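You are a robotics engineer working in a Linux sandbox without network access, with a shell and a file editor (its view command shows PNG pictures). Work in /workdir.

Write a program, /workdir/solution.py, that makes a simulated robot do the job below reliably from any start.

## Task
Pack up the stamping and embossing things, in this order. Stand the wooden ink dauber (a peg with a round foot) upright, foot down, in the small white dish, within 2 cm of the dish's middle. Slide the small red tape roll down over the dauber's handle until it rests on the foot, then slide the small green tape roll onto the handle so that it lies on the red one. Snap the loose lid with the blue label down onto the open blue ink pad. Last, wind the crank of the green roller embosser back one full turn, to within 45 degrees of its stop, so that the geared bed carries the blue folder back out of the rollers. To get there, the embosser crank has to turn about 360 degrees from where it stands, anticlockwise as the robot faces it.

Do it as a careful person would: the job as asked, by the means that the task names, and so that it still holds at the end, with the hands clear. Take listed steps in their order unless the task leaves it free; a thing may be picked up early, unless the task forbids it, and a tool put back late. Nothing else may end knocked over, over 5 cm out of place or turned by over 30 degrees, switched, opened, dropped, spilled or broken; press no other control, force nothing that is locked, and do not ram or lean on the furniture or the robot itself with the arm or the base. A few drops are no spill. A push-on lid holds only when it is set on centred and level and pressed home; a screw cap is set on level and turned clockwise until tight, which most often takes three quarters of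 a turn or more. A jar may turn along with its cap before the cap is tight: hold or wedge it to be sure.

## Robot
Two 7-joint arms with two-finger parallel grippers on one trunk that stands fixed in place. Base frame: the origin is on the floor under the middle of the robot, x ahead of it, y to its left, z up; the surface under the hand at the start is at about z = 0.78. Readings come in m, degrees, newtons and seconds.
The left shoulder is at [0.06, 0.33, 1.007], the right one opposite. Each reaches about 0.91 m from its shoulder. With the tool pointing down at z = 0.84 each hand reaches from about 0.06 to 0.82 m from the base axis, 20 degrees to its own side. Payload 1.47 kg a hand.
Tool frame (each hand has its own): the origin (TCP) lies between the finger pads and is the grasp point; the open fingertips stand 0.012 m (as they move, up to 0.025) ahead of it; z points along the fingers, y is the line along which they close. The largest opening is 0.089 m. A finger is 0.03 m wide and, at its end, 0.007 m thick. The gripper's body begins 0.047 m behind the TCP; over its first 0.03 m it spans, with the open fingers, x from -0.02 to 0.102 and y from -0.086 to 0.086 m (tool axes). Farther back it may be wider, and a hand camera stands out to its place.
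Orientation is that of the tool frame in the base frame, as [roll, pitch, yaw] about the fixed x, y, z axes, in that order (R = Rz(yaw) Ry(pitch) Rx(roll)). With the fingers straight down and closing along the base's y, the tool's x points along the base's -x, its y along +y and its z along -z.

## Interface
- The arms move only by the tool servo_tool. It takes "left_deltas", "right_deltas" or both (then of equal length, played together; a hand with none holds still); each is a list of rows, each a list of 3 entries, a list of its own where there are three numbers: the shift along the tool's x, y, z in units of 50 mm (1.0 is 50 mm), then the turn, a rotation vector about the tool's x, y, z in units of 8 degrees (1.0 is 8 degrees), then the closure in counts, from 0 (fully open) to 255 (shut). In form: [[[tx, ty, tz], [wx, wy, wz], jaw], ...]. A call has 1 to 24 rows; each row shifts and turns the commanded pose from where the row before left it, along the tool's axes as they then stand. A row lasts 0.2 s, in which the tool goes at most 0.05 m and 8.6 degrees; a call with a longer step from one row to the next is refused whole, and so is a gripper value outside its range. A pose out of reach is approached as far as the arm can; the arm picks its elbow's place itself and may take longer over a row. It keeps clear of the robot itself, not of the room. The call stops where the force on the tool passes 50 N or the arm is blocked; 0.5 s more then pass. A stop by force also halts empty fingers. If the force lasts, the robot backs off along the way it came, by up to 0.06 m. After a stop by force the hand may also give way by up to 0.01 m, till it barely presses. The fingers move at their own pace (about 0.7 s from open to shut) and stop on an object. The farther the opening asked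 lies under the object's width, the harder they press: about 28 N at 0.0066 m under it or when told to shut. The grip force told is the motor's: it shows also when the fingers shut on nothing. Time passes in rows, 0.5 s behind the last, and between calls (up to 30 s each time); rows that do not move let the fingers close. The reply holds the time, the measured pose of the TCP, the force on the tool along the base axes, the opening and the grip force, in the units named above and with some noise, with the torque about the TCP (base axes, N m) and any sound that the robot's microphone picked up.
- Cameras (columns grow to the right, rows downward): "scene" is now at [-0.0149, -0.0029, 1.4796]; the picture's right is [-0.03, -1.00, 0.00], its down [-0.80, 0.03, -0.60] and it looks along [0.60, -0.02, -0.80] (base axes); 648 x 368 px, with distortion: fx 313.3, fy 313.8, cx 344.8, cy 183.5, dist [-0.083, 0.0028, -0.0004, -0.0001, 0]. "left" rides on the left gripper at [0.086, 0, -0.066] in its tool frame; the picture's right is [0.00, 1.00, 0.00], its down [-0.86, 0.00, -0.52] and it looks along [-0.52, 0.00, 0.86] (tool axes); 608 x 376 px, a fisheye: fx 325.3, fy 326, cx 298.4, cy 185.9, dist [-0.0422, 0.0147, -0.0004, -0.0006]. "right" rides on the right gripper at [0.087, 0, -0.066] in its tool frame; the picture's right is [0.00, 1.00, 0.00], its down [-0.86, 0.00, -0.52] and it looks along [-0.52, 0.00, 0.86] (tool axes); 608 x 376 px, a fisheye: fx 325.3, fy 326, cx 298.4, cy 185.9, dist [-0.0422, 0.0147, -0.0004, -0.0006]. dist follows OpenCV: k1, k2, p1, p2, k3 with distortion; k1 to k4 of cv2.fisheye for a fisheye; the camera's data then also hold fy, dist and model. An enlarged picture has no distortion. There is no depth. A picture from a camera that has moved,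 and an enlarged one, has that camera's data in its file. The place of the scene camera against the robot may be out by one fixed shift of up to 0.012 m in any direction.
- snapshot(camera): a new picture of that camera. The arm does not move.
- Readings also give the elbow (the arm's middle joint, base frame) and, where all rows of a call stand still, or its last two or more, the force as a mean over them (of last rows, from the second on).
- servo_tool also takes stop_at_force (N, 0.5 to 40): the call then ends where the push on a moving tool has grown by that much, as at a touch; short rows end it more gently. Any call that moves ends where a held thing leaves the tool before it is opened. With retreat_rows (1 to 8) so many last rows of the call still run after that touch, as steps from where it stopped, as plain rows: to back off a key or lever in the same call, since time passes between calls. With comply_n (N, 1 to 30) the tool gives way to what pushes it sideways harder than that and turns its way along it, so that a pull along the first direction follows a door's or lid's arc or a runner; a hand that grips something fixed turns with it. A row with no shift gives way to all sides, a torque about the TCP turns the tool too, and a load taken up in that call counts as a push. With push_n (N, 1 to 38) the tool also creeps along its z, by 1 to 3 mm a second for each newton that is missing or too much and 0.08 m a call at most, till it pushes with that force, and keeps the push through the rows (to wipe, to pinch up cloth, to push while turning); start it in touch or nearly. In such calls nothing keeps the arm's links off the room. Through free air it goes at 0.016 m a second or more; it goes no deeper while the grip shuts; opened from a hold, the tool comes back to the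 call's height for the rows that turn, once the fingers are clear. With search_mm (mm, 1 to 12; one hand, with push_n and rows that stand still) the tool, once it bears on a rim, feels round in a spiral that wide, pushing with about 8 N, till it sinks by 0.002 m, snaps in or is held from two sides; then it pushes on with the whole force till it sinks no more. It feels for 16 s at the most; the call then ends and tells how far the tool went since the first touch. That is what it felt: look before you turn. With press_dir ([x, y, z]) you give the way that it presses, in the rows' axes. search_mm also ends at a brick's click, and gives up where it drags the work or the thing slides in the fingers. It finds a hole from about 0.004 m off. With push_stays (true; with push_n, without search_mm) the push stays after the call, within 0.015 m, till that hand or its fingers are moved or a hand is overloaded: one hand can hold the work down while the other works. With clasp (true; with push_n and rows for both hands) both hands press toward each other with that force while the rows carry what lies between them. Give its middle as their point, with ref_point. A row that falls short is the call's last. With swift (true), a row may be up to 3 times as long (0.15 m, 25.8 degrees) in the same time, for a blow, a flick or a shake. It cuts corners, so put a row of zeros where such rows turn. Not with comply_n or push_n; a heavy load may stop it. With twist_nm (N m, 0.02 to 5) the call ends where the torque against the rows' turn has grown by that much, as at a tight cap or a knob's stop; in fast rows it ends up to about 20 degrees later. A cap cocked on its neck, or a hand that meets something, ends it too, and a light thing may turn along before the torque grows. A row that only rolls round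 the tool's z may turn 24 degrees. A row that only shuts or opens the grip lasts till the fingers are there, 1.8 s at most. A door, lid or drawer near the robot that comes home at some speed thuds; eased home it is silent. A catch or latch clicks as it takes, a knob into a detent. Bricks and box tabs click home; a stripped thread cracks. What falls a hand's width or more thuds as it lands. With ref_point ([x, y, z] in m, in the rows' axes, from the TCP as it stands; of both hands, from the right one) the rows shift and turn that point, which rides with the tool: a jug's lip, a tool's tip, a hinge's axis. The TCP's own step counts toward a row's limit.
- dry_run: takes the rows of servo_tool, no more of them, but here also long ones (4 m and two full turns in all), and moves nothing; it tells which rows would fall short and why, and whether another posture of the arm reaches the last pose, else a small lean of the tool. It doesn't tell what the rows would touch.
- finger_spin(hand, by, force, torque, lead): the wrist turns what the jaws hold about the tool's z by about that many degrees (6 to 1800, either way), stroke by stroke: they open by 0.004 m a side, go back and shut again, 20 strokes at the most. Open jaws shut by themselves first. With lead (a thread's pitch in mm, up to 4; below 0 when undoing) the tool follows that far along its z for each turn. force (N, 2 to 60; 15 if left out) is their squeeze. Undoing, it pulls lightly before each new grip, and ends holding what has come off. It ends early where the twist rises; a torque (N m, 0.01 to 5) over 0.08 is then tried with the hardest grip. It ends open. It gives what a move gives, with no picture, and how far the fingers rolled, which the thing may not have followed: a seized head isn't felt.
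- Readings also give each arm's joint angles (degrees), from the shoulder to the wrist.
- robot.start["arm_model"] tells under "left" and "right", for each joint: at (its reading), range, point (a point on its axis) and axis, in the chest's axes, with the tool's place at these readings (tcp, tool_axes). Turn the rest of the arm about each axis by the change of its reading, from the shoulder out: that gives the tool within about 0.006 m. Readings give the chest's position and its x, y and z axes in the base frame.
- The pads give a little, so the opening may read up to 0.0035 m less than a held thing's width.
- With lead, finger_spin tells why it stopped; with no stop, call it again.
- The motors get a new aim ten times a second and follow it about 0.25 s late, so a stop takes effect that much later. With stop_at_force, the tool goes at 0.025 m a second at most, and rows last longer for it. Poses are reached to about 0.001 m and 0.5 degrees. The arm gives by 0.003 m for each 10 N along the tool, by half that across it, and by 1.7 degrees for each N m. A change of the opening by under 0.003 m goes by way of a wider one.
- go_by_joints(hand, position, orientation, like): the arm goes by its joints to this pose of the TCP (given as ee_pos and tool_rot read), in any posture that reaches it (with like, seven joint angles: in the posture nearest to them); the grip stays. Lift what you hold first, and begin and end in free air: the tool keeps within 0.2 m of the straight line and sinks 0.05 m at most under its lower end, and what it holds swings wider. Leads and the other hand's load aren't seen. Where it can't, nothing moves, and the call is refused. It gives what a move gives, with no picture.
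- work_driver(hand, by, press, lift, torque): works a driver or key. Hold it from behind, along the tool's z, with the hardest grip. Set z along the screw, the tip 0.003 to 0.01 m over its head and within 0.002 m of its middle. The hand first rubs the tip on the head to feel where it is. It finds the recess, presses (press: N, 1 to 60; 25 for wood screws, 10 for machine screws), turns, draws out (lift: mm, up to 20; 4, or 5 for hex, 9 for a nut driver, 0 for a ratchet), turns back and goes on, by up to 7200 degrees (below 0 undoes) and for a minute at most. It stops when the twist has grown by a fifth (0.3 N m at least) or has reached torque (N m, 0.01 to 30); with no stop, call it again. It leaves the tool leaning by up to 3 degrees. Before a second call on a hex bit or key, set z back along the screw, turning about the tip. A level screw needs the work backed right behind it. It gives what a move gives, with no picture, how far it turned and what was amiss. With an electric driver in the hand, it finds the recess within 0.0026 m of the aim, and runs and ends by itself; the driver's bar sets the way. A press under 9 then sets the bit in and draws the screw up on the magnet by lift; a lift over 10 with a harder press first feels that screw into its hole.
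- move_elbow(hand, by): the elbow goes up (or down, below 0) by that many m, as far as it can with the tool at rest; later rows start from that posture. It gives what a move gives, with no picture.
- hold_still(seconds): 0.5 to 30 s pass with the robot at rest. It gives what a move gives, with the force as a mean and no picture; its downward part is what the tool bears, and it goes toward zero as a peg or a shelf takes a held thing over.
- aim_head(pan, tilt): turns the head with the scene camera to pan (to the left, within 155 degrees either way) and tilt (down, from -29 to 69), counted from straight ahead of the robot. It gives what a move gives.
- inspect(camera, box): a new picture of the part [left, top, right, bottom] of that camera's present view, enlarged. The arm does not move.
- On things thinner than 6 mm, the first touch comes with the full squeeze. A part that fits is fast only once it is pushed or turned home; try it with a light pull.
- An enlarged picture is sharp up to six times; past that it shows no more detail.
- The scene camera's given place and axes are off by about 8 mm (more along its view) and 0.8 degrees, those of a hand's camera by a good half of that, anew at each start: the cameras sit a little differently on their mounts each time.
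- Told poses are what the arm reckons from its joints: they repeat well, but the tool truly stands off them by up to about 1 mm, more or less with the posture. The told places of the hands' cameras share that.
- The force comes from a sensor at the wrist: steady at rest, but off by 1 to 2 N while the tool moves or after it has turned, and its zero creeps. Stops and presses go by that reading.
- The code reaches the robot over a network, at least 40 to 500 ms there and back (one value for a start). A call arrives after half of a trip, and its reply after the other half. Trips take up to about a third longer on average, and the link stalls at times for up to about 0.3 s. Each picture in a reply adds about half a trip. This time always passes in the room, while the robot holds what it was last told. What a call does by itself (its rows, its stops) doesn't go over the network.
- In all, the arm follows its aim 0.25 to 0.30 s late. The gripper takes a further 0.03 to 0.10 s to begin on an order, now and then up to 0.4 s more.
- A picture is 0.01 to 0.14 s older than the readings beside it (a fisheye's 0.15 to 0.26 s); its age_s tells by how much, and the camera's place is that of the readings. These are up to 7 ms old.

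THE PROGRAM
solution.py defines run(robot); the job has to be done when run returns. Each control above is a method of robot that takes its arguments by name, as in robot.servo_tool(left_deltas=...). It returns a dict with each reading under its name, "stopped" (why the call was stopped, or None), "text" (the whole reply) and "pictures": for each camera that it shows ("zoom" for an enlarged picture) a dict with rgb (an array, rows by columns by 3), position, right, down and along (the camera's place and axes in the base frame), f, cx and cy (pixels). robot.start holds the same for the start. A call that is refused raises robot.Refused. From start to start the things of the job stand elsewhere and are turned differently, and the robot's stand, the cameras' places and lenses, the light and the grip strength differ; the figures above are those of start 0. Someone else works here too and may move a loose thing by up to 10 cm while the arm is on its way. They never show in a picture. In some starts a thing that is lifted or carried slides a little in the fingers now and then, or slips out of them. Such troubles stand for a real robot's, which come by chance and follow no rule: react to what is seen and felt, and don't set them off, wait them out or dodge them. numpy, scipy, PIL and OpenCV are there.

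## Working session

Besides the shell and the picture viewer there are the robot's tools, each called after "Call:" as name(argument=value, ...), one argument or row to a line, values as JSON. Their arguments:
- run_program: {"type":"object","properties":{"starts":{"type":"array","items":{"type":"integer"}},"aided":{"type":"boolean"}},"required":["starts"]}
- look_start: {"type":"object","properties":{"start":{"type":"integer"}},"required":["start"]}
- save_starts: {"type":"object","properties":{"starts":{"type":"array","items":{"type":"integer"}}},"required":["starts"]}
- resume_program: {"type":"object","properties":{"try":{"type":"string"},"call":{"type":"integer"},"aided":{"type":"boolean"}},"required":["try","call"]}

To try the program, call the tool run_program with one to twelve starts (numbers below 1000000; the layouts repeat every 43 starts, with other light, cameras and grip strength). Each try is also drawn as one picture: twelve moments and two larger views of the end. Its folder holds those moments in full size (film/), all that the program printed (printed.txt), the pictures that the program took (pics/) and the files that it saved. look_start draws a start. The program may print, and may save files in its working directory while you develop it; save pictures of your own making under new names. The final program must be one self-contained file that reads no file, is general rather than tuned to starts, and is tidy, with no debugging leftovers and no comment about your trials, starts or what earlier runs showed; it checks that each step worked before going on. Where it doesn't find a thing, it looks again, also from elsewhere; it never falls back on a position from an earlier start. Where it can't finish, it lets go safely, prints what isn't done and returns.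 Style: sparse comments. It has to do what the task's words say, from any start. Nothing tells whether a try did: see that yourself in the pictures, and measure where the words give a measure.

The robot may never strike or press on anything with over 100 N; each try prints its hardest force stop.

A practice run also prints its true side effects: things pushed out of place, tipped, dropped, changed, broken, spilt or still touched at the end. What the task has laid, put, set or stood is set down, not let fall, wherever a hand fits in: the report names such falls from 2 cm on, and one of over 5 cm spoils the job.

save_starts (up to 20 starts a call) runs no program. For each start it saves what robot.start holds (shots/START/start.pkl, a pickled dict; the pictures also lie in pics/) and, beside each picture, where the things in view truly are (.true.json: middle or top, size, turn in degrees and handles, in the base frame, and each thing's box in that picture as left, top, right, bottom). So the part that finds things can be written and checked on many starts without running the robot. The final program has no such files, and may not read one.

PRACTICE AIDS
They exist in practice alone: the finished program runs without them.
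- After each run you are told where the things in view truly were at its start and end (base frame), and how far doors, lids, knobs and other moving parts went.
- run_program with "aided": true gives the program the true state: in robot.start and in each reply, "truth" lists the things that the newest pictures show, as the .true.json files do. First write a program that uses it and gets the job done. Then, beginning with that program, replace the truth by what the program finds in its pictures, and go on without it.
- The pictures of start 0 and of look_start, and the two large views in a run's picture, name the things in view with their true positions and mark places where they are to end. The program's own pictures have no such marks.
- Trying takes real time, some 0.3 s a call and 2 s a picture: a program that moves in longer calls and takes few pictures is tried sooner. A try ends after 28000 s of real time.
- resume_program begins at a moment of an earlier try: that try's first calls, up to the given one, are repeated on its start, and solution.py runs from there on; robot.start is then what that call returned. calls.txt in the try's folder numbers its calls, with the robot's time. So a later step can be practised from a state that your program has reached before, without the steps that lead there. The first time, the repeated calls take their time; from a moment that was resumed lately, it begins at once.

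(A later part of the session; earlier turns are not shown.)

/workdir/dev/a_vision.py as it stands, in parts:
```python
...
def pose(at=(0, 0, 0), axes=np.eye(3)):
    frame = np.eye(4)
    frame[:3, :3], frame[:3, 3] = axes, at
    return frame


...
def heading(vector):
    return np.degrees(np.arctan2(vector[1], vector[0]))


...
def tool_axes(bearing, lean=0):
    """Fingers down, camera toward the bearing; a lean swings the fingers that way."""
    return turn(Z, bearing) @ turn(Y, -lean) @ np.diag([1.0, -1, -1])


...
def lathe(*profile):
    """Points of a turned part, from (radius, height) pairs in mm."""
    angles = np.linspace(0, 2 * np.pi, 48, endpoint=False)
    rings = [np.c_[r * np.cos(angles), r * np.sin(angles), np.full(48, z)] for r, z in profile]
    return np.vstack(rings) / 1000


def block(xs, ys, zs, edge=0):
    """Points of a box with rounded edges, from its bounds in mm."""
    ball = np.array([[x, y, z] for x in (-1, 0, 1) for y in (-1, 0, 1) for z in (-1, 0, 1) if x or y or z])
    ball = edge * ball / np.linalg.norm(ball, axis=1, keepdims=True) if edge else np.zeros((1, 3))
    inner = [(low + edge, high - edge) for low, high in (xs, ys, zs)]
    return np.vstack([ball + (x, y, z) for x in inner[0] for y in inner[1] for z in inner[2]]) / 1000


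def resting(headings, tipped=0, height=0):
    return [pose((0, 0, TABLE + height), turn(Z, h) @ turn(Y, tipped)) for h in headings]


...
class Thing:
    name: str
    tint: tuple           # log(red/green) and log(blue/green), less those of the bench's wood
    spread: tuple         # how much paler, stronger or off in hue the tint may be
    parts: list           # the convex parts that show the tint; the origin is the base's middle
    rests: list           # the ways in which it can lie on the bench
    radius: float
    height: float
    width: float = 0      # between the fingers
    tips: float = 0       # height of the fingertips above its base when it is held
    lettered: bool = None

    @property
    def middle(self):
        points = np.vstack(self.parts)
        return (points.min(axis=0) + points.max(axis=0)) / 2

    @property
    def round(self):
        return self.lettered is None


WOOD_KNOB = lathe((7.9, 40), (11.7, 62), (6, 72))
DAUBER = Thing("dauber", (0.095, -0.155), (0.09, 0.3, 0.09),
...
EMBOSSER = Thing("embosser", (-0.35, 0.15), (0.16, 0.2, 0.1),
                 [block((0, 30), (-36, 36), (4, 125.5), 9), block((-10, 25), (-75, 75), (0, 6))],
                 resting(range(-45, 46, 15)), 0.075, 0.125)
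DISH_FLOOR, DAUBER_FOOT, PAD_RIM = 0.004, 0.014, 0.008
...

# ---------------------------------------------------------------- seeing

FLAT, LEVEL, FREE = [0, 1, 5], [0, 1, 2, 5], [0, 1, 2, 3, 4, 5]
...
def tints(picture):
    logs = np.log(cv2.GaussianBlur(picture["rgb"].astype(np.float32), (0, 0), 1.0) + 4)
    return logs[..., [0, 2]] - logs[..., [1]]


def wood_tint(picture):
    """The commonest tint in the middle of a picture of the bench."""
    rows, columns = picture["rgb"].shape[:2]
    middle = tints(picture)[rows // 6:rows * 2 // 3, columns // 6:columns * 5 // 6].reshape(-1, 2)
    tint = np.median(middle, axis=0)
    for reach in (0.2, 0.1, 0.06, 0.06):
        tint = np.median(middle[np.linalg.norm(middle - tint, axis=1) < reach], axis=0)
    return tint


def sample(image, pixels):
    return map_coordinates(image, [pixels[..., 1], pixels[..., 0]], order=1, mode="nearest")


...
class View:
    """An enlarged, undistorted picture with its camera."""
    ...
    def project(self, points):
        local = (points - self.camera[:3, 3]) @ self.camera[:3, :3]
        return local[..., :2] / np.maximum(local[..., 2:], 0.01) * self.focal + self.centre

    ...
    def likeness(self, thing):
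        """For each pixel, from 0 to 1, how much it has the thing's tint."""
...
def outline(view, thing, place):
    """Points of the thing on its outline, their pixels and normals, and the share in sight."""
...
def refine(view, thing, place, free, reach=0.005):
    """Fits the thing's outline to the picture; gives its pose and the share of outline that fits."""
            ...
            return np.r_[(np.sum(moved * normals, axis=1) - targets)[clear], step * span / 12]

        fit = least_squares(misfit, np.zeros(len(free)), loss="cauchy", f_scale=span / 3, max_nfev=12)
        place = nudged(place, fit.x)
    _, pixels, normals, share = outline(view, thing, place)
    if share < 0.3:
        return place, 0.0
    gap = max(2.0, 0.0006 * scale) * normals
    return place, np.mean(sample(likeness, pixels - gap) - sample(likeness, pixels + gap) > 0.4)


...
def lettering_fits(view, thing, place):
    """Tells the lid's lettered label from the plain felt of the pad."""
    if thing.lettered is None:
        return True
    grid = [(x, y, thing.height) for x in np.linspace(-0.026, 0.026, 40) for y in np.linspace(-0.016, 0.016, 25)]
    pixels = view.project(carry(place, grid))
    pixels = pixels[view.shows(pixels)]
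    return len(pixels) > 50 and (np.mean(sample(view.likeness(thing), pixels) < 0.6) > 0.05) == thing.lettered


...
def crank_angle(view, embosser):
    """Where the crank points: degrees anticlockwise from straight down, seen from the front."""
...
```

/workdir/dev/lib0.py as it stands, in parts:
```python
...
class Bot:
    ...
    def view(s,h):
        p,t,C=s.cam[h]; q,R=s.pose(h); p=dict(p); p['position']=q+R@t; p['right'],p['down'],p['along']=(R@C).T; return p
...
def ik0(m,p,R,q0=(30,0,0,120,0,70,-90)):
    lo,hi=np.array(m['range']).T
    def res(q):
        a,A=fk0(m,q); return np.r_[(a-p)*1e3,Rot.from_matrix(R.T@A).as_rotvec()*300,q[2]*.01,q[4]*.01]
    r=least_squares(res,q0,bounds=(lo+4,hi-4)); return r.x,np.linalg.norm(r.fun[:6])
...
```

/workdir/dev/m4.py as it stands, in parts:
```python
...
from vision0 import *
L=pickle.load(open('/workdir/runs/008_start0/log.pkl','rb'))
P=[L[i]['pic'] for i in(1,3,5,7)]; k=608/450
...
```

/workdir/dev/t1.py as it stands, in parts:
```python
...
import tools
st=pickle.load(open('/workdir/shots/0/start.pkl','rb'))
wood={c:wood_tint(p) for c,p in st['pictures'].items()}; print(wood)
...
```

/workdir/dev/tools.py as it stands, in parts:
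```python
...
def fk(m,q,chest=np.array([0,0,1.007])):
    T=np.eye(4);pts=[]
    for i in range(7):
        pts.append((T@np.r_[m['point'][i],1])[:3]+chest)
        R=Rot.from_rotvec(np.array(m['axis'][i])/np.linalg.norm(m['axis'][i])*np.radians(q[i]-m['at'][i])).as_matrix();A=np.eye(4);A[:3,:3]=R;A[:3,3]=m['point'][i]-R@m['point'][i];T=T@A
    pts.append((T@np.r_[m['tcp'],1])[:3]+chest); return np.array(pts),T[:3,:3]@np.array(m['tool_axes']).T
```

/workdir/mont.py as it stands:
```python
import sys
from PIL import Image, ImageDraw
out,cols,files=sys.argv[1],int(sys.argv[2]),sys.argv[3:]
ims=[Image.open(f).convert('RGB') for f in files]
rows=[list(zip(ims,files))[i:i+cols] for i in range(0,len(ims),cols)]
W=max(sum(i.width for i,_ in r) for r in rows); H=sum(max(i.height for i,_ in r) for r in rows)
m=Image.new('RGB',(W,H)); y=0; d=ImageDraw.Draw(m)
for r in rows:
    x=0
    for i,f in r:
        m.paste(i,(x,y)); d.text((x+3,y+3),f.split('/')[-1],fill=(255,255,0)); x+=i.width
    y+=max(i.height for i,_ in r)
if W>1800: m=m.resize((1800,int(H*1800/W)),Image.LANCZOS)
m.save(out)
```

View /workdir/pics/m.png

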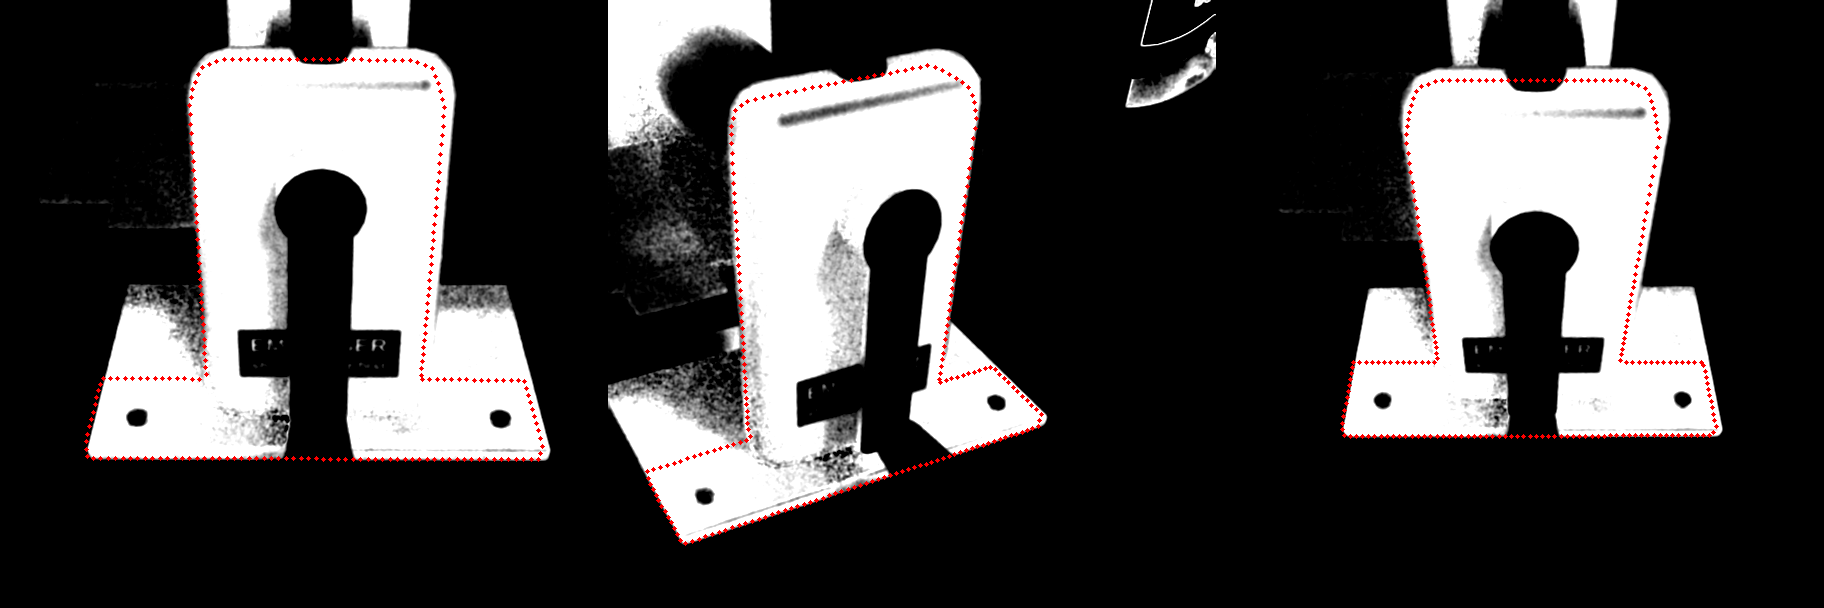

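```bash
cd /workdir; cat dev/c1.py | head -60; python3 -c "
import pickle; print(pickle.load(open('dev/mount0.pkl','rb'))); print(pickle.load(open('dev/crank0.pkl','rb')))"
```

```text
import sys; sys.path.insert(0,'/workdir/dev')
from tools import *
import json
D={}
for s in range(43):
    st=pickle.load(open(f'/workdir/shots/{s}/start.pkl','rb'))
    for cam,p in st['pictures'].items():
        th=json.load(open(f'/workdir/shots/{s}/pics/000_{cam}.true.json'))['things']
        lg=np.log(cv2.blur(p['rgb'].astype(np.float32),(3,3))+4); a=lg[...,0]-lg[...,1]; b=lg[...,2]-lg[...,1]; L=lg.mean(2)
        d=[t for t in th if t['name']=='bead dish']
        if not d: continue
        d=np.array(d[0]['top'])
        g=np.array([[d[0]+x,d[1]+y,.78] for x in np.arange(-.2,0,.02) for y in np.arange(-.25,.25,.02)]); u=np.round(project(p,g)).astype(int); u=u[(u[:,0]>0)&(u[:,0]<600)&(u[:,1]>0)&(u[:,1]<360)]
        ref=np.array([np.median(c[u[:,1],u[:,0]]) for c in(a,b,L)]); D.setdefault('ref',[]).append(ref)
        T=np.array([c[u[:,1],u[:,0]] for c in(a,b,L)]).T-ref; D.setdefault('table',[]).extend(T)
        for t in th:
            if 'box' not in t: continue
            x0,y0,x1,y1=t['box']; n=t['name']
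            if x0<0 or y0<0 or x1>600 or y1>360: continue
            A=np.stack([c[y0:y1+1,x0:x1+1].ravel() for c in(a,b,L)],1)-ref
            if n=='washi tape roll':
                n='red' if t['centre'][1]>d[1]-.1 else 'green'; k=np.argsort(A[:,0]*(-1 if n=='red' else 1))[:len(A)//3]
            elif n in('ink pad','ink pad lid'): k=np.argsort(A[:,0])[:len(A)//4]
            elif n=='ink dauber': k=np.argsort(A[:,1]-A[:,0])[:len(A)//4]
            elif n=='sorting dish': k=np.argsort(-A[:,1])[:len(A)//2]
            elif n=='embosser crank': k=np.argsort(A[:,0])[:len(A)//5]
            else: continue
            D.setdefault(n,[]).append(np.median(A[k],0))
np.set_printoptions(precision=2)
for n,v in D.items(): print(n,len(v),'\n',np.percentile(v,[0 if n!='table' else 5,10,50,90,100 if n!='table' else 95],axis=0).T)
(array([ 6.94314312e-05,  1.69046673e-03,  2.45105727e-03,  3.23625493e-03,
       -6.86189274e-03, -4.26600353e-03]), array([-0.00410884,  0.00081237, -0.00769639, -0.01033183, -0.00117063,
        0.00188321]))
[{'position': array([0.5737, 0.1294, 0.8559]), 'right': array([-0.0055,  1.    , -0.0035]), 'down': array([0.1522, 0.0042, 0.9884]), 'along': array([ 0.9883,  0.0049, -0.1522]), 'f': 1101.0, 'cx': 307.2, 'cy': 139.5, 'age_s': 0.17, 'rgb': array([[[179, 155, 119],
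        [184, 161, 125],
        [186, 161, 128],
        ...,
        [166, 145, 111],
        [171, 147, 115],
        [173, 148, 116]],

       [[185, 162, 126],
        [188, 163, 128],
        [187, 163, 129],
        ...,
        [176, 153, 119],
        [175, 152, 117],
        [179, 153, 120]],

       [[186, 161, 126],
        [186, 161, 124],
        [186, 161, 125],
        ...,
        [181, 157, 125],
        [180, 155, 122],
        [180, 156, 123]],

       ...,

       [[200, 190, 181],
        [196, 187, 177],
        [195, 187, 176],
        ...,
        [183, 173, 165],
        [182, 172, 164],
        [179, 171, 163]],

       [[196, 187, 177],
        [193, 185, 174],
        [193, 183, 174],
        ...,
        [184, 174, 166],
        [184, 174, 166],
        [179, 171, 162]],

       [[197, 185, 175],
        [192, 185, 173],
        [195, 187, 176],
        ...,
        [185, 176, 168],
        [183, 174, 165],
        [185, 175, 166]]], shape=(608, 608, 3), dtype=uint8)}, {'position': array([0.6081, 0.3134, 0.8561]), 'right': array([ 5.011e-01,  8.654e-01, -1.000e-04]), 'down': array([ 0.1305, -0.0755,  0.9886]), 'along': array([ 0.8555, -0.4954, -0.1508]), 'f': 1181.3, 'cx': 365.1, 'cy': 134.4, 'age_s': 0.169, 'rgb': array([[[182, 162, 127],
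        [184, 161, 129],
        [187, 162, 132],
        ...,
        [169, 144, 113],
        [164, 140, 108],
        [163, 138, 106]],

       [[187, 167, 134],
        [185, 164, 133],
        [183, 161, 130],
        ...,
        [162, 137, 104],
        [158, 134, 102],
        [157, 132, 101]],

       [[186, 164, 132],
        [183, 160, 127],
        [182, 158, 126],
        ...,
        [161, 136, 103],
        [159, 135, 103],
        [158, 133, 102]],

       ...,

       [[199, 187, 176],
        [197, 188, 177],
        [198, 189, 178],
        ...,
        [185, 179, 168],
        [187, 178, 169],
        [187, 178, 170]],

       [[197, 188, 175],
        [199, 190, 177],
        [198, 189, 177],
        ...,
        [190, 181, 172],
        [188, 180, 169],
        [185, 177, 167]],

       [[202, 192, 181],
        [199, 191, 178],
        [199, 190, 178],
        ...,
        [193, 182, 175],
        [189, 181, 172],
        [189, 180, 168]]], shape=(608, 608, 3), dtype=uint8)}, {'position': [0.2772, 0.1458, 1.218], 'right': [-0.0005, 1.0, -0.001], 'down': [0.8551, 0.001, 0.5184], 'along': [0.5185, -0.0006, -0.8551], 'f': 1411.7, 'cx': 321.5, 'cy': -402.6, 'age_s': 0.18, 'rgb': array([[[126, 103,  75],
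        [122, 100,  73],
        [123, 102,  75],
        ...,
        [183, 185, 181],
        [181, 183, 178],
        [184, 183, 177]],

       [[125, 103,  76],
        [122, 100,  75],
        [122, 101,  75],
        ...,
        [179, 180, 176],
        [178, 179, 176],
        [181, 182, 179]],

       [[124, 103,  75],
        [124, 101,  77],
        [125, 101,  77],
        ...,
        [181, 180, 176],
        [180, 180, 176],
        [179, 180, 176]],

       ...,

       [[194, 183, 170],
        [194, 180, 168],
        [192, 181, 167],
        ...,
        [174, 164, 153],
        [173, 166, 153],
        [173, 165, 152]],

       [[193, 181, 168],
        [191, 178, 166],
        [191, 180, 167],
        ...,
        [175, 167, 154],
        [175, 168, 154],
        [174, 164, 151]],

       [[190, 177, 167],
        [190, 178, 166],
        [191, 179, 167],
        ...,
        [178, 169, 155],
        [177, 169, 155],
        [177, 169, 156]]], shape=(608, 608, 3), dtype=uint8)}, array([-0.0059823 ,  0.00088685,  0.00123077, -0.01183211,  0.01004352,
        0.00411251])]
```

```bash
cd /workdir; cat > dev/t2.py <<'E'
import sys,pickle,time; sys.path.insert(0,'/workdir/dev')
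from a_vision import *
st=pickle.load(open('/workdir/shots/0/start.pkl','rb'))
wood={c:wood_tint(p) for c,p in st['pictures'].items()}
L=pickle.load(open(f'/workdir/runs/008_start0/log.pkl','rb'))
out=[]
E=replace(EMBOSSER,parts=[block((0, 30), (-36, 36), (0, 125.5), 6), block((-10, 100), (-75, 75), (0, 6))])
for i in (1,3,5,7):
    e=L[i]; v=View(e['pic'],wood[e['hand']]); lk=v.likeness(E)
    P,m=refine(v,E,pose((.912,.13,.78)),FLAT); print(P[:3,3],heading(P[:3,0]),m)
    P,m=refine(v,E,P,LEVEL); print('   ',P[:3,3],heading(P[:3,0]),m,crank_angle(v,P))
    im=cv2.cvtColor((lk*255).astype(np.uint8),cv2.COLOR_GRAY2BGR)
    for u in outline(v,E,P)[1]: cv2.circle(im,tuple(map(int,u)),2,(0,0,255),-1)
    out.append(im)
cv2.imwrite('/workdir/pics/m.png',cv2.resize(np.hstack(out),None,fx=.75,fy=.75))
E
python3 dev/t2.py
```

```text
[0.91674898 0.12394926 0.78      ] 0.025153343843617268 0.44623655913978494
    [0.91299784 0.12469144 0.78343576] 0.01924887444896347 0.6666666666666666 355.0
[0.91515265 0.12313906 0.78      ] 0.2837563176802221 0.4444444444444444
    [0.91080199 0.12468825 0.78449609] 0.34697927051631894 0.55 354.0
[0.91828926 0.12779829 0.78      ] 0.03908076095498074 0.5892857142857143
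    [0.9140548  0.12469614 0.78426241] 0.06160779764544961 0.5818181818181818 355.5
[0.91568966 0.12527954 0.78      ] 0.11350625723415686 0.39444444444444443
    [0.91330961 0.12563499 0.78325313] 0.024147188672083892 0.6833333333333333 357.5
```

View /workdir/pics/m.png

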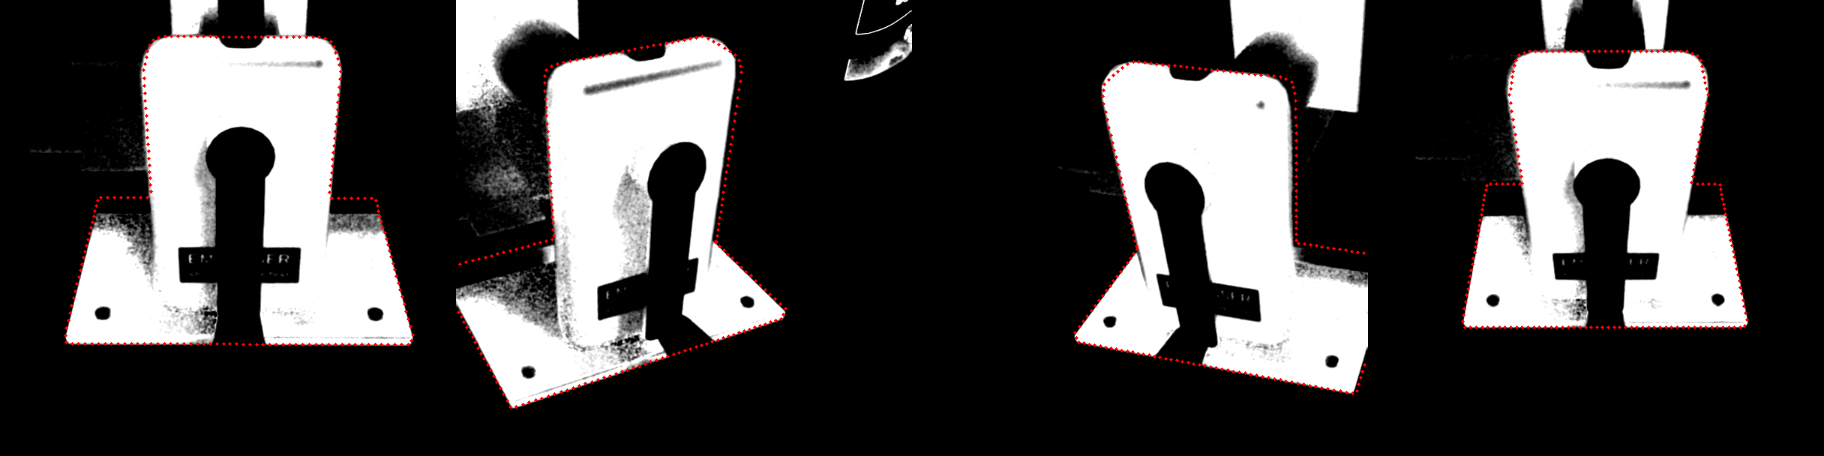

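```bash
cd /workdir; cat > dev/t2.py <<'E'
import sys,pickle,time; sys.path.insert(0,'/workdir/dev')
from a_vision import *
st=pickle.load(open('/workdir/shots/0/start.pkl','rb'))
wood={c:wood_tint(p) for c,p in st['pictures'].items()}
L=pickle.load(open(f'/workdir/runs/008_start0/log.pkl','rb'))
V=[View(L[i]['pic'],wood['left']) for i in (1,3,5,7)]
for w,d,h,r in [(36,30,125.5,6),(37,30,125.5,6),(37,28,126,8),(37,26,126,8),(37.5,26,126,8),(37.5,26,127,8),(37,24,126,8),(38,26,127,9),(37,26,125,7),(36.5,26,125,7)]:
  E=replace(EMBOSSER,parts=[block((0, d), (-w, w), (0, h), r), block((-10, 80), (-75, 75), (0, 6))])
  o=[]
  for v in V:
    P,m=refine(v,E,pose((.912,.13,.78)),FLAT)
    P,m=refine(v,E,P,LEVEL); o.append(np.r_[P[:3,3]*1e3,heading(P[:3,0]),m,crank_angle(v,P)])
  o=np.array(o); print(w,d,h,r,np.round(o[:,:3].mean(0),1),np.round(o[:,:3].std(0),1),np.round(o[:,4],2),np.round(o[:,5]))
E
python3 dev/t2.py
```

```text
36 30 125.5 6 [912.8 124.9 783.9] [1.2 0.4 0.5] [0.69 0.55 0.59 0.73] [355. 354. 356. 358.]
37 30 125.5 6 [913.  124.5 783.7] [1.4 0.6 0.9] [0.68 0.55 0.59 0.69] [356. 351. 354. 357.]
37 28 126 8 [912.8 124.6 784.7] [0.6 0.9 0.9] [0.7  0.52 0.65 0.65] [356. 353. 354. 358.]
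37 26 126 8 [913.5 125.6 784.2] [1.1 0.6 1.3] [0.71 0.54 0.58 0.61] [356. 355.   2. 358.]
37.5 26 126 8 [913.2 124.1 784.3] [1.2 1.1 2. ] [0.6  0.52 0.68 0.59] [356. 354. 352. 357.]
37.5 26 127 8 [913.8 124.4 783.6] [0.7 0.8 1.3] [0.6  0.54 0.67 0.59] [356. 356. 354. 357.]
37 24 126 8 [912.7 125.9 784.9] [1.8 0.9 2.1] [0.69 0.55 0.59 0.6 ] [356. 358.   0. 358.]
38 26 127 9 [913.6 124.2 783.8] [0.9 0.9 1.6] [0.57 0.54 0.67 0.58] [355. 354. 353. 356.]
37 26 125 7 [914.1 125.7 782.5] [2.2 0.9 1.1] [0.7  0.46 0.64 0.58] [356. 357. 358. 357.]
36.5 26 125 7 [913.2 126.  783.6] [2.5 0.7 1.5] [0.67 0.44 0.68 0.57] [356. 358. 358. 359.]
```

```bash
cd /workdir; cat > dev/k2.py <<'E'
import sys,pickle,json; sys.path.insert(0,'/workdir/dev')
from a_vision import tool_axes
from tools import *
A=[]
for s in range(43):
    st=pickle.load(open(f'/workdir/shots/{s}/start.pkl','rb'))
    A.append(st['left_ee_pos']+st['right_ee_pos']+st['left_tool_rot']+st['right_tool_rot']+list(st['head pan, tilt']))
A=np.array(A); print(np.abs(A).min(0),np.abs(A).max(0),sep='\n')
print([k for k in st])
M=st['arm_model']
for h,sg in(('left',1),('right',-1)):
    m=M[h]; print(h,m['range'])
    for p,b,l in[((.26,.52*sg,.90),0,0),((.28,.45*sg,.90),0,0),((.42,.18*sg,.85),0,0),((.42,.18*sg,.85),-90*sg,0),((.42,.18*sg,.85),90*sg,0),((.45,.25*sg,.88),0,45),((.55,.2*sg,.88),0,55),((.76,.13*sg,.9),0,65),((.84,.13*sg,.816),0,52),((.838,.13*sg,.945),0,72)]:
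        q,e=ik0(m,np.array(p),tool_axes(b,l),q0=(0,0,0,110,0,60,0)); P,_=fk(m,q); print(p,b,l,np.round(q),round(e,1),'elbow',np.round(P[3],2),'wrist',np.round(P[5],2))
E
python3 dev/k2.py
```

```text
[  0.3133   0.0566   1.0748   0.3115   0.0612   1.075  179.8      0.     179.7    179.6      0.     179.8      1.1     39.2   ]
[  0.4253   0.2215   1.1823   0.4228   0.2432   1.1807 180.       0.2    180.     180.       0.2    180.      27.4     57.2   ]
['stopped', 'text', 'time', 'left_ee_pos', 'left_tool_rot', 'left_force', 'left_wrist_torque', 'left_grip_width', 'left_grasp_force', 'left_joint angles', 'left_elbow', 'right_ee_pos', 'right_tool_rot', 'right_force', 'right_wrist_torque', 'right_grip_width', 'right_grasp_force', 'right_joint angles', 'right_elbow', 'chest position', 'chest axes', 'head pan, tilt', 'pictures', 'arm_model']
left [[-175.0, 175.0], [-116.0, 118.0], [-175.0, 175.0], [-3.0, 181.0], [-175.0, 175.0], [-95.0, 178.0], [-175.0, 175.0]]
(0.26, 0.52, 0.9) 0 0 [-44. -35.   0. 160.  -0.  56. -44.] 0.0 elbow [-0.03  0.24  1.28] wrist [0.2  0.47 1.15]
(0.28, 0.45, 0.9) 0 0 [-29. -42.   0. 164.  -0.  59. -29.] 0.0 elbow [-0.08  0.25  1.26] wrist [0.21 0.41 1.15]
(0.42, 0.18, 0.85) 0 0 [ 23.  -4.   0. 143.  -0.  41.  23.] 0.0 elbow [0.09 0.32 1.3 ] wrist [0.35 0.21 1.1 ]
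(0.42, 0.18, 0.85) -90 0 [ 23.  -4.   0. 143.  -0.  41. -67.] 0.0 elbow [0.09 0.32 1.3 ] wrist [0.35 0.21 1.1 ]
(0.42, 0.18, 0.85) 90 0 [ 122.   24. -100.  141.   33.   48.   88.] 0.0 elbow [0.04 0.21 1.28] wrist [0.34 0.18 1.1 ]
(0.45, 0.25, 0.88) 0 45 [ 21.  -8.  11. 170.  46. -30. -17.] 0.0 elbow [0.07 0.32 1.3 ] wrist [0.22 0.23 1.  ]
(0.55, 0.2, 0.88) 0 55 [ 38.  15.  -8. 152.  35. -43.  -7.] 0.0 elbow [0.17 0.26 1.28] wrist [0.3  0.19 0.96]
(0.76, 0.13, 0.9) 0 65 [ 46.  47. -27. 105.  31. -28.   2.] 0.0 elbow [0.25 0.17 1.17] wrist [0.5  0.13 0.94]
(0.84, 0.13, 0.816) 0 52 [ 34.  63. -27.  78.   0.  -5.  31.] 0.0 elbow [0.31 0.19 1.1 ] wrist [0.61 0.17 0.92]
(0.838, 0.13, 0.945) 0 72 [ 43.  58. -35.  85.  27. -23.   9.] 0.0 elbow [0.28 0.17 1.13] wrist [0.58 0.14 0.95]
right [[-175.0, 175.0], [-116.0, 118.0], [-175.0, 175.0], [-3.0, 181.0], [-175.0, 175.0], [-95.0, 178.0], [-175.0, 175.0]]
(0.26, -0.52, 0.9) 0 0 [-44. -35.   0. 160.  -0.  56. -44.] 0.0 elbow [-0.03 -0.24  1.28] wrist [ 0.2  -0.47  1.15]
(0.28, -0.45, 0.9) 0 0 [-29. -42.   0. 164.  -0.  59. -29.] 0.0 elbow [-0.08 -0.25  1.26] wrist [ 0.21 -0.41  1.15]
(0.42, -0.18, 0.85) 0 0 [ 23.  -4.   0. 143.  -0.  41.  23.] 0.0 elbow [ 0.09 -0.32  1.3 ] wrist [ 0.35 -0.21  1.1 ]
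(0.42, -0.18, 0.85) 90 0 [ 23.  -4.   0. 143.  -0.  41. -67.] 0.0 elbow [ 0.09 -0.32  1.3 ] wrist [ 0.35 -0.21  1.1 ]
(0.42, -0.18, 0.85) -90 0 [ 122.   24. -100.  141.   33.   48.   88.] 0.0 elbow [ 0.04 -0.21  1.28] wrist [ 0.34 -0.18  1.1 ]
(0.45, -0.25, 0.88) 0 45 [ 21.  -8.  11. 170.  46. -30. -17.] 0.0 elbow [ 0.07 -0.32  1.3 ] wrist [ 0.22 -0.23  1.  ]
(0.55, -0.2, 0.88) 0 55 [ 38.  15.  -8. 152.  35. -43.  -7.] 0.0 elbow [ 0.17 -0.26  1.28] wrist [ 0.3  -0.19  0.96]
(0.76, -0.13, 0.9) 0 65 [ 46.  47. -27. 105.  31. -28.   2.] 0.0 elbow [ 0.25 -0.17  1.17] wrist [ 0.5  -0.13  0.94]
(0.84, -0.13, 0.816) 0 52 [ 34.  63. -27.  78.   0.  -5.  31.] 0.0 elbow [ 0.31 -0.19  1.1 ] wrist [ 0.61 -0.17  0.92]
(0.838, -0.13, 0.945) 0 72 [ 43.  58. -35.  85.  27. -23.   9.] 0.0 elbow [ 0.28 -0.17  1.13] wrist [ 0.58 -0.14  0.95]
```

```bash
cd /workdir; grep -E "^[0-9]+ \[" runs/008_start0/printed.txt | cut -c1-220; python3 mont.py pics/m.png 3 pics/e08_view.png pics/e10_at.png pics/e11_grip.png pics/e14_turn.png pics/e17_turn.png pics/e23_end.png
```

```text
30 [0.7, 2.0, -1.3] [-0.05, 0.06, 0.0] 0.0216 4.1 [-151.7, -60.9, 157.6, 70.1, -52.3, 1.3, 77.8] [0.3159, 0.2148, 1.1069] []
60 [-0.2, 1.9, -1.0] [0.01, 0.05, 0.07] 0.0216 4.3 [-145.5, -61.2, 150.3, 69.5, -52.0, 1.0, 83.8] [0.3041, 0.1931, 1.108] []
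90 [-1.1, 2.7, -1.6] [-0.03, 0.0, -0.01] 0.022 4.6 [-137.6, -62.3, 137.2, 71.1, -52.1, -3.6, 93.1] [0.2892, 0.1688, 1.1091] []
120 [1.0, -2.5, -0.6] [-0.01, 0.08, -0.02] 0.0216 4.2 [-130.7, -65.1, 122.8, 74.1, -50.0, -10.6, 100.8] [0.2749, 0.148, 1.104] []
150 [-3.0, -3.8, 2.2] [-0.07, -0.04, -0.08] 0.022 4.9 [-125.8, -70.4, 109.1, 78.5, -43.5, -18.8, 104.8] [0.2651, 0.1301, 1.0891] []
180 [-0.8, -1.8, 2.3] [-0.06, 0.0, -0.04] 0.022 4.5 [-125.5, -75.3, 100.4, 81.4, -41.7, -26.0, 109.9] [0.268, 0.1271, 1.0721] []
210 [-0.4, -2.1, 0.1] [-0.03, -0.04, 0.01] 0.0216 3.4 [-127.9, -76.3, 99.8, 83.3, -40.0, -30.6, 108.4] [0.277, 0.135, 1.068] []
240 [-0.3, -0.5, 0.7] [-0.08, 0.0, -0.09] 0.0216 4.2 [-131.7, -75.3, 102.8, 82.2, -43.4, -32.3, 108.0] [0.2889, 0.1501, 1.0697] []
270 [0.6, 0.3, 0.6] [-0.03, -0.02, 0.01] 0.0216 4.0 [-136.3, -73.5, 108.1, 77.3, -53.9, -30.5, 113.0] [0.3011, 0.1689, 1.075] []
300 [1.2, 2.5, -2.0] [-0.01, -0.04, 0.04] 0.0216 4.1 [-144.3, -68.1, 123.4, 67.7, -77.4, -21.9, 123.8] [0.315, 0.2001, 1.0899] []
330 [1.0, -0.2, -2.0] [0.03, 0.04, -0.01] 0.0216 4.2 [-145.3, -70.8, 121.6, 60.3, -89.5, -23.3, 139.5] [0.3202, 0.2038, 1.0769] ['stopped in row 3 (left hand): the held thing left the tool; the commanded pose is now the 
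```

View /workdir/pics/m.png

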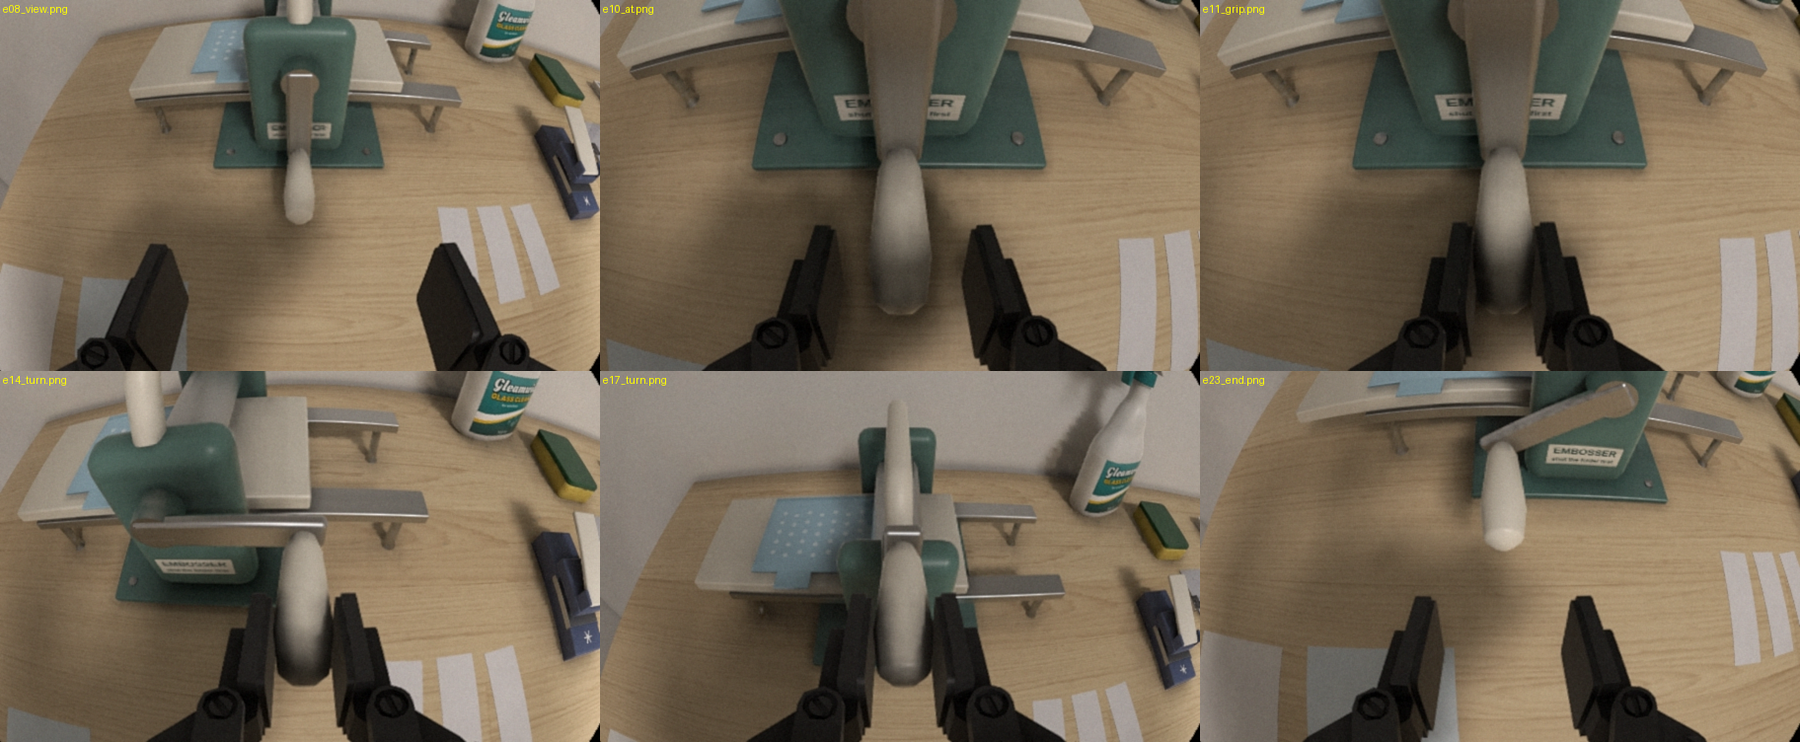

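```bash
cd /workdir; cat > dev/k3.py <<'E'
import sys,pickle,json; sys.path.insert(0,'/workdir/dev')
from a_vision import tool_axes, wood_tint, tints
from tools import *
E=[];S={}
for s in range(43):
    st=pickle.load(open(f'/workdir/shots/{s}/start.pkl','rb'))
    d=None
    for cam in st['pictures']:
        th=json.load(open(f'/workdir/shots/{s}/pics/000_{cam}.true.json'))['things']
        x=[t for t in th if t['name']=='bead dish']
        if x: d=np.array(x[0]['top'])
    S.setdefault((round(d[0],2),round(d[1],2)),[]).append(s)
    for cam,p in st['pictures'].items():
        g=np.array([[d[0]+x,d[1]+y,.78] for x in np.arange(-.2,0,.02) for y in np.arange(-.25,.25,.02)]); u=np.round(project(p,g)).astype(int); u=u[(u[:,0]>0)&(u[:,0]<600)&(u[:,1]>0)&(u[:,1]<360)]
        ref=np.median(tints(p)[u[:,1],u[:,0]],axis=0); e=wood_tint(p)-ref; E.append(e)
        if np.abs(e).max()>.03: print(s,cam,e,len(u))
print(np.std(E,0)); print(S)
m=st['arm_model']['left']
C=np.array([[.470,.150,1.162],[.671,.189,1.197],[.670,.096,1.298],[.469,.057,1.263]])
G=np.array([C[0]+a*(C[1]-C[0])+b*(C[3]-C[0]) for a in np.linspace(0,1,12) for b in np.linspace(0,1,8)])
def clear(q,G):
    P,R=fk(m,q); pts=np.vstack([np.linspace(P[i],P[i+1],8) for i in range(1,7)]+[P[-1]+R@[.1,0,-.07]])
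    return np.linalg.norm(pts[:,None]-G,axis=2).min(),P[-1],P[5]
for (dx,dy) in S:
    o=np.array([dx-.54,dy+.08,0]); view=np.array([.76,.13,.90])+o
    az=np.degrees(np.arctan2(view[1]-.33,view[0]-.06))
    q1,e1=ik0(m,view,tool_axes(0,65),q0=(40,47,-20,105,30,-28,0))
    r=np.array([.06+.27*np.cos(np.radians(az)),.33+.27*np.sin(np.radians(az)),.88])
    q0,e0=ik0(m,r,tool_axes(0,0),q0=(10,-20,0,150,0,50,0))
    L=[clear(q0+(q1-q0)*t,G+o) for t in np.linspace(0,1,11)]
    cr=[]
    for a in(0,90,180,270):
        lean=62-10*np.cos(np.radians(a)); R=tool_axes(0,lean); c=np.array([.847,.13-.066*np.sin(np.radians(a)),.876-.066*np.cos(np.radians(a))])+o-.01*R[:,2]
        q,e=ik0(m,c,R,q0=q1); cr.append((round(clear(q,G+o)[0],3),round(e),round(q[3])))
    print(dx,dy,np.round(q0),np.round(q1),'min clear %.3f'%min(l[0] for l in L),'z',np.round([min(l[1][2] for l in L),max(l[1][2] for l in L)],2),cr)
E
python3 dev/k3.py 2>&1 | sed 's/np.float64//g'
```

```text
4 scene [-0.1064  0.1907] 250
5 scene [-0.1134  0.2116] 250
6 scene [-0.1042  0.1909] 250
7 scene [-0.1078  0.1922] 250
8 scene [-0.0979  0.1962] 250
9 scene [-0.1037  0.2174] 250
10 scene [-0.1058  0.2179] 250
13 scene [-0.1032  0.1876] 250
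14 scene [-0.1033  0.1925] 250
17 scene [-0.1087  0.2221] 250
19 scene [-0.1037  0.1955] 250
20 scene [-0.1026  0.1878] 250
23 scene [-0.1048  0.211 ] 250
24 scene [-0.1131  0.2142] 250
26 scene [-0.0967  0.1837] 250
30 scene [-0.1186  0.2208] 250
31 scene [-0.1032  0.1891] 250
33 scene [-0.103   0.1872] 250
39 scene [-0.1002  0.2132] 250
40 scene [-0.1093  0.1972] 250
41 scene [-0.1049  0.2058] 250
42 scene [-0.1173  0.2188] 250
[0.0402 0.0763]
{((0.54), (-0.08)): [0, 11, 35], ((0.59), (-0.03)): [1, 4, 5, 9, 10, 14, 17, 18, 19, 20, 22, 23, 24, 27, 28, 29, 31, 37, 38, 39, 41], ((0.54), (-0.03)): [2, 16, 33], ((0.49), (-0.08)): [3, 8, 12], ((0.59), (0.02)): [6, 25, 30], ((0.59), (0.07)): [7, 26], ((0.54), (0.07)): [13], ((0.59), (-0.08)): [15, 40, 42], ((0.54), (-0.13)): [21], ((0.49), (-0.03)): [32], ((0.59), (-0.13)): [34, 36]}
0.54 -0.08 [ 16. -35.   0. 163.  -0.  52.  16.] [ 46.  47. -27. 105.  31. -28.   2.] min clear 0.119 z [0.88 0.9 ] [((0.143), 0, 78), ((0.145), 0, 77), ((0.128), 0, 85), ((0.137), 0, 89)]
0.59 -0.03 [ 11. -35.   0. 163.  -0.  52.  11.] [ 33.  50. -22.  97.  21. -26.   4.] min clear 0.109 z [0.88 0.92] [((0.17), 0, 62), ((0.16), 0, 63), ((0.142), 0, 73), ((0.155), 0, 75)]
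0.54 -0.03 [ 12. -35.   0. 163.  -0.  52.  12.] [ 32.  42. -16. 109.  26. -34.  -3.] min clear 0.104 z [0.88 0.91] [((0.129), 0, 83), ((0.144), 0, 83), ((0.111), 0, 89), ((0.124), 0, 92)]
0.49 -0.08 [ 17. -35.   0. 163.  -0.  52.  17.] [ 42.  39. -16. 115.  38. -37.  -9.] min clear 0.105 z [0.88 0.91] [((0.113), 0, 94), ((0.134), 0, 92), ((0.095), 0, 96), ((0.109), 0, 103)]
0.59 0.02 [  8. -35.   0. 163.  -0.  52.   8.] [ 21.  47. -12. 100.  15. -30.   0.] min clear 0.098 z [0.88 0.92] [((0.16), 0, 67), ((0.159), 0, 69), ((0.132), 0, 76), ((0.148), 0, 76)]
0.59 0.07 [  4. -35.   0. 163.  -0.  52.   4.] [ 10.  45.  -6. 102.   8. -31.  -0.] min clear 0.096 z [0.88 0.93] [((0.155), 0, 69), ((0.158), 0, 73), ((0.127), 0, 79), ((0.144), 0, 76)]
0.54 0.07 [  4. -35.   0. 163.  -0.  52.   4.] [ 11.  38.  -4. 115.   9. -38.  -1.] min clear 0.099 z [0.88 0.92] [((0.115), 0, 88), ((0.135), 0, 90), ((0.099), 0, 95), ((0.113), 0, 93)]
0.59 -0.08 [ 15. -35.   0. 163.  -0.  52.  15.] [ 45.  55. -35.  93.  21. -21.  16.] min clear 0.133 z [0.88 0.9 ] [((0.182), 0, 56), ((0.164), 0, 54), ((0.154), 0, 69), ((0.167), 0, 72)]
0.54 -0.13 [ 20. -35.   0. 163.  -0.  52.  20.] [ 61.  56. -46. 102.  23. -20.  25.] min clear 0.142 z [0.86 0.9 ] [((0.16), 0, 72), ((0.148), 0, 68), ((0.144), 0, 82), ((0.153), 0, 86)]
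0.49 -0.03 [ 13. -35.   0. 163.  -0.  52.  13.] [ 32.  36. -11. 120.  28. -40.  -6.] min clear 0.101 z [0.88 0.91] [((0.099), 0, 98), ((0.129), 0, 97), ((0.085), 0, 102), ((0.098), 0, 106)]
0.59 -0.13 [ 18. -35.   0. 163.  -0.  52.  18.] [ 54.  61. -46.  89.  14. -15.  33.] min clear 0.150 z [0.88 0.9 ] [((0.203), 0, 44), ((0.179), 0, 37), ((0.16), 0, 63), ((0.182), 0, 67)]
```

```bash
cd /workdir; python3 - <<'E'
s=open('dev/a_vision.py').read()
s=s.replace('''    """The commonest tint in the middle of a picture of the bench."""''','''    """The commonest warm tint in the middle of a picture of the bench."""''')
s=s.replace('''    tint = np.median(middle, axis=0)
    for reach in (0.2, 0.1, 0.06, 0.06):''','''    warmth = middle[:, 0] - middle[:, 1]
    tint = np.median(middle[warmth > np.percentile(warmth, 75)], axis=0)
    for reach in (0.1, 0.1, 0.06, 0.06):''')
s=s.replace('''    lettered: bool = None

    @property
    def middle(self):
        points = np.vstack(self.parts)
        return (points.min(axis=0) + points.max(axis=0)) / 2
''','''    lettered: bool = None
    casing: list = ()     # parts of another tint
    bare: float = 1       # the share of its outline that stands out from what is behind

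    @property
    def middle(self):
        points = np.vstack(self.parts)
        return (points.min(axis=0) + points.max(axis=0)) / 2

    @property
    def body(self):
        return np.vstack([*self.parts, *self.casing])
''')
s=s.replace('''    radius: float
    height: float
''','')
a=s.index('WOOD_KNOB = '); b=s.index('# ---------------------------------------------------------------- seeing')
s=s[:a]+'''DISH_FLOOR, DAUBER_FOOT, ROLL_HEIGHT, PAD_RIM = 0.004, 0.014, 0.02, 0.008
CRANK_HUB, CRANK_RADIUS, CRANK_GRIP = np.array([-0.016, 0, 0.096]), 0.066, -0.065

WOOD_KNOB = lathe((7.9, 40), (11.7, 62), (6, 72))
DAUBER = Thing("dauber", (0.095, -0.155), (0.09, 0.3, 0.09),
               [lathe((16.8, 8.3), (16.8, 13), (5.6, 16)), lathe((5.6, 16), (7.9, 40)), WOOD_KNOB],
               resting([0]) + resting(range(0, 360, 15), 96, 0.018), 0.0226, 0.041, casing=[lathe((16, 0))])
KNOB = replace(DAUBER, name="dauber's knob", parts=[WOOD_KNOB], rests=[], bare=0.85)
RED = Thing("red roll", (0.8, 0.08), (0.42, 2, 0.25), [lathe((23.5, 0), (23.5, 19.7))],
            resting([0]) + resting(range(0, 180, 15), 90, 0.0235), 0.0475, 0.004)
GREEN = replace(RED, name="green roll", tint=(-0.62, -0.22), spread=(0.34, 2, 0.22))
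DISH = Thing("dish", (-0.1, 0.18), (0.1, 0.1, 0.07), [lathe((49.5, 27.5))], resting([0]))
LID = Thing("lid", (-0.91, 0.47), (0.5, 2, 0.3), [block((-32, 32), (-22, 22), (10, 10))],
            resting(range(0, 180, 15)), 0.056, 0.0027, True, [block((-38, 38), (-28, 28), (0, 10))])
PAD = replace(LID, name="ink pad", parts=[block((-33, 33), (-23, 23), (7.5, 14), 1.5)], lettered=False)
EMBOSSER = Thing("embosser", (-0.35, 0.15), (0.16, 0.2, 0.1),
                 [block((0, 28), (-36.5, 36.5), (0, 125.5), 7), block((-10, 80), (-75, 75), (0, 6))],
                 resting(range(-45, 46, 15)), 0.0216, bare=0.65)


'''+s[b:]
s=s.replace('''    return place, np.mean(sample(likeness, pixels - gap) - sample(likeness, pixels + gap) > 0.4)''','''    return place, np.mean(sample(likeness, pixels - gap) - sample(likeness, pixels + gap) > 0.4) / thing.bare''')
s=s.replace('''    grid = [(x, y, thing.height) for x in np.linspace(-0.026, 0.026, 40) for y in np.linspace(-0.016, 0.016, 25)]''','''    top = thing.body[:, 2].max()
    grid = [(x, y, top) for x in np.linspace(-0.026, 0.026, 40) for y in np.linspace(-0.016, 0.016, 25)]''')
open('dev/a_vision.py','w').write(s)
E
python3 dev/k3.py 2>&1 | grep -v "min clear" | cut -c1-100; grep -n "76\|38" dev/m*.py dev/vision0.py | head; python3 - <<'E'
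import json
for t in json.load(open('/workdir/shots/0/pics/000_scene.true.json'))['things']:
    if t['name'] in('ink pad','ink pad lid','sorting dish','ink dauber','washi tape roll'): print(t)
E
```

```text
[0.003  0.0029]
{(np.float64(0.54), np.float64(-0.08)): [0, 11, 35], (np.float64(0.59), np.float64(-0.03)): [1, 4, 5
dev/m2.py:19:go(V('lid',ml),[.42,.18,.79],[.046,.067,.056,.01],lambda s,c:[([slab(s[0],s[1],0,0)+c],blue,1),([slab(s[2],.076,-.001,-s[3])+c],lum,0)],(20,8,4,3),'/workdir/pics/m2.png')
dev/m2.py:20:go(V('pad',ml),[.42,.05,.794],[.047,.069,.005,.056,.005],lambda s,c:[([slab(s[0],s[1],0,-s[2])+c],blue,1),([slab(s[3],.076,-s[4],-.014)+c],lum,0)],(20,8,4,3),'/workdir/pics/m.png')
dev/m3.py:26:T('label',(a,(396,139)),(b,(431,135)),(c,(356,276)))
dev/m4.py:6:pts=dict(plateL=[(65,337),(52,400),(161,335),(95,321)],plateR=[(407,339),(325,313),(437,387),(374,321)],armtop=[(239,137),(220,154),(256,173),(237,168)],
dev/m4.py:7: screwL=[(101,309),(71,367),(196,316),(123,296)],screwR=[(369,309),(287,298),(413,356),(345,296)],labTL=[(176,244),(139,283),None,(183,250)],labTR=[(296,244),(237,258),(343,281),(287,250)],labBR=[(294,279),(237,288),(343,316),(285,276)],
dev/m4.py:39:for n,u in dict(house=(180,150),top=(180,55),plate=(110,270),plate2=(360,260),edge=(120,335),folder=(70,110),bed=(380,120),arm=(237,200),handle=(236,360),rail=(400,200),wall=(400,20),label=(185,270)).items():
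{'name': 'ink dauber', 'centre': [0.5, -0.23, 0.816], 'size': [0.034, 0.034, 0.072], 'yaw': -90.0, 'tilt': 0, 'foot_top_z': [0.78, 0.852], 'box': [409, 164, 423, 187]}
{'name': 'washi tape roll', 'centre': [0.37, -0.12, 0.79], 'size': [0.047, 0.047, 0.02], 'yaw': -90.0, 'tilt': 0, 'foot_top_z': [0.78, 0.8], 'box': [371, 213, 391, 233]}
{'name': 'washi tape roll', 'centre': [0.37, -0.28, 0.79], 'size': [0.047, 0.047, 0.02], 'yaw': -90.0, 'tilt': 0, 'foot_top_z': [0.78, 0.8], 'box': [432, 210, 454, 231]}
{'name': 'ink pad', 'centre': [0.42, 0.05, 0.787], 'size': [0.076, 0.056, 0.014], 'yaw': -90.0, 'tilt': 0, 'foot_top_z': [0.78, 0.794], 'box': [298, 198, 328, 219]}
{'name': 'ink pad lid', 'centre': [0.42, 0.18, 0.785], 'size': [0.076, 0.056, 0.01], 'yaw': -90.0, 'tilt': 0, 'foot_top_z': [0.78, 0.79], 'box': [247, 199, 279, 220]}
{'name': 'sorting dish', 'centre': [0.54, -0.08, 0.794], 'size': [0.1, 0.098, 0.029], 'yaw': -90.0, 'tilt': 0, 'foot_top_z': [0.78, 0.809], 'box': [343, 152, 379, 182]}
```

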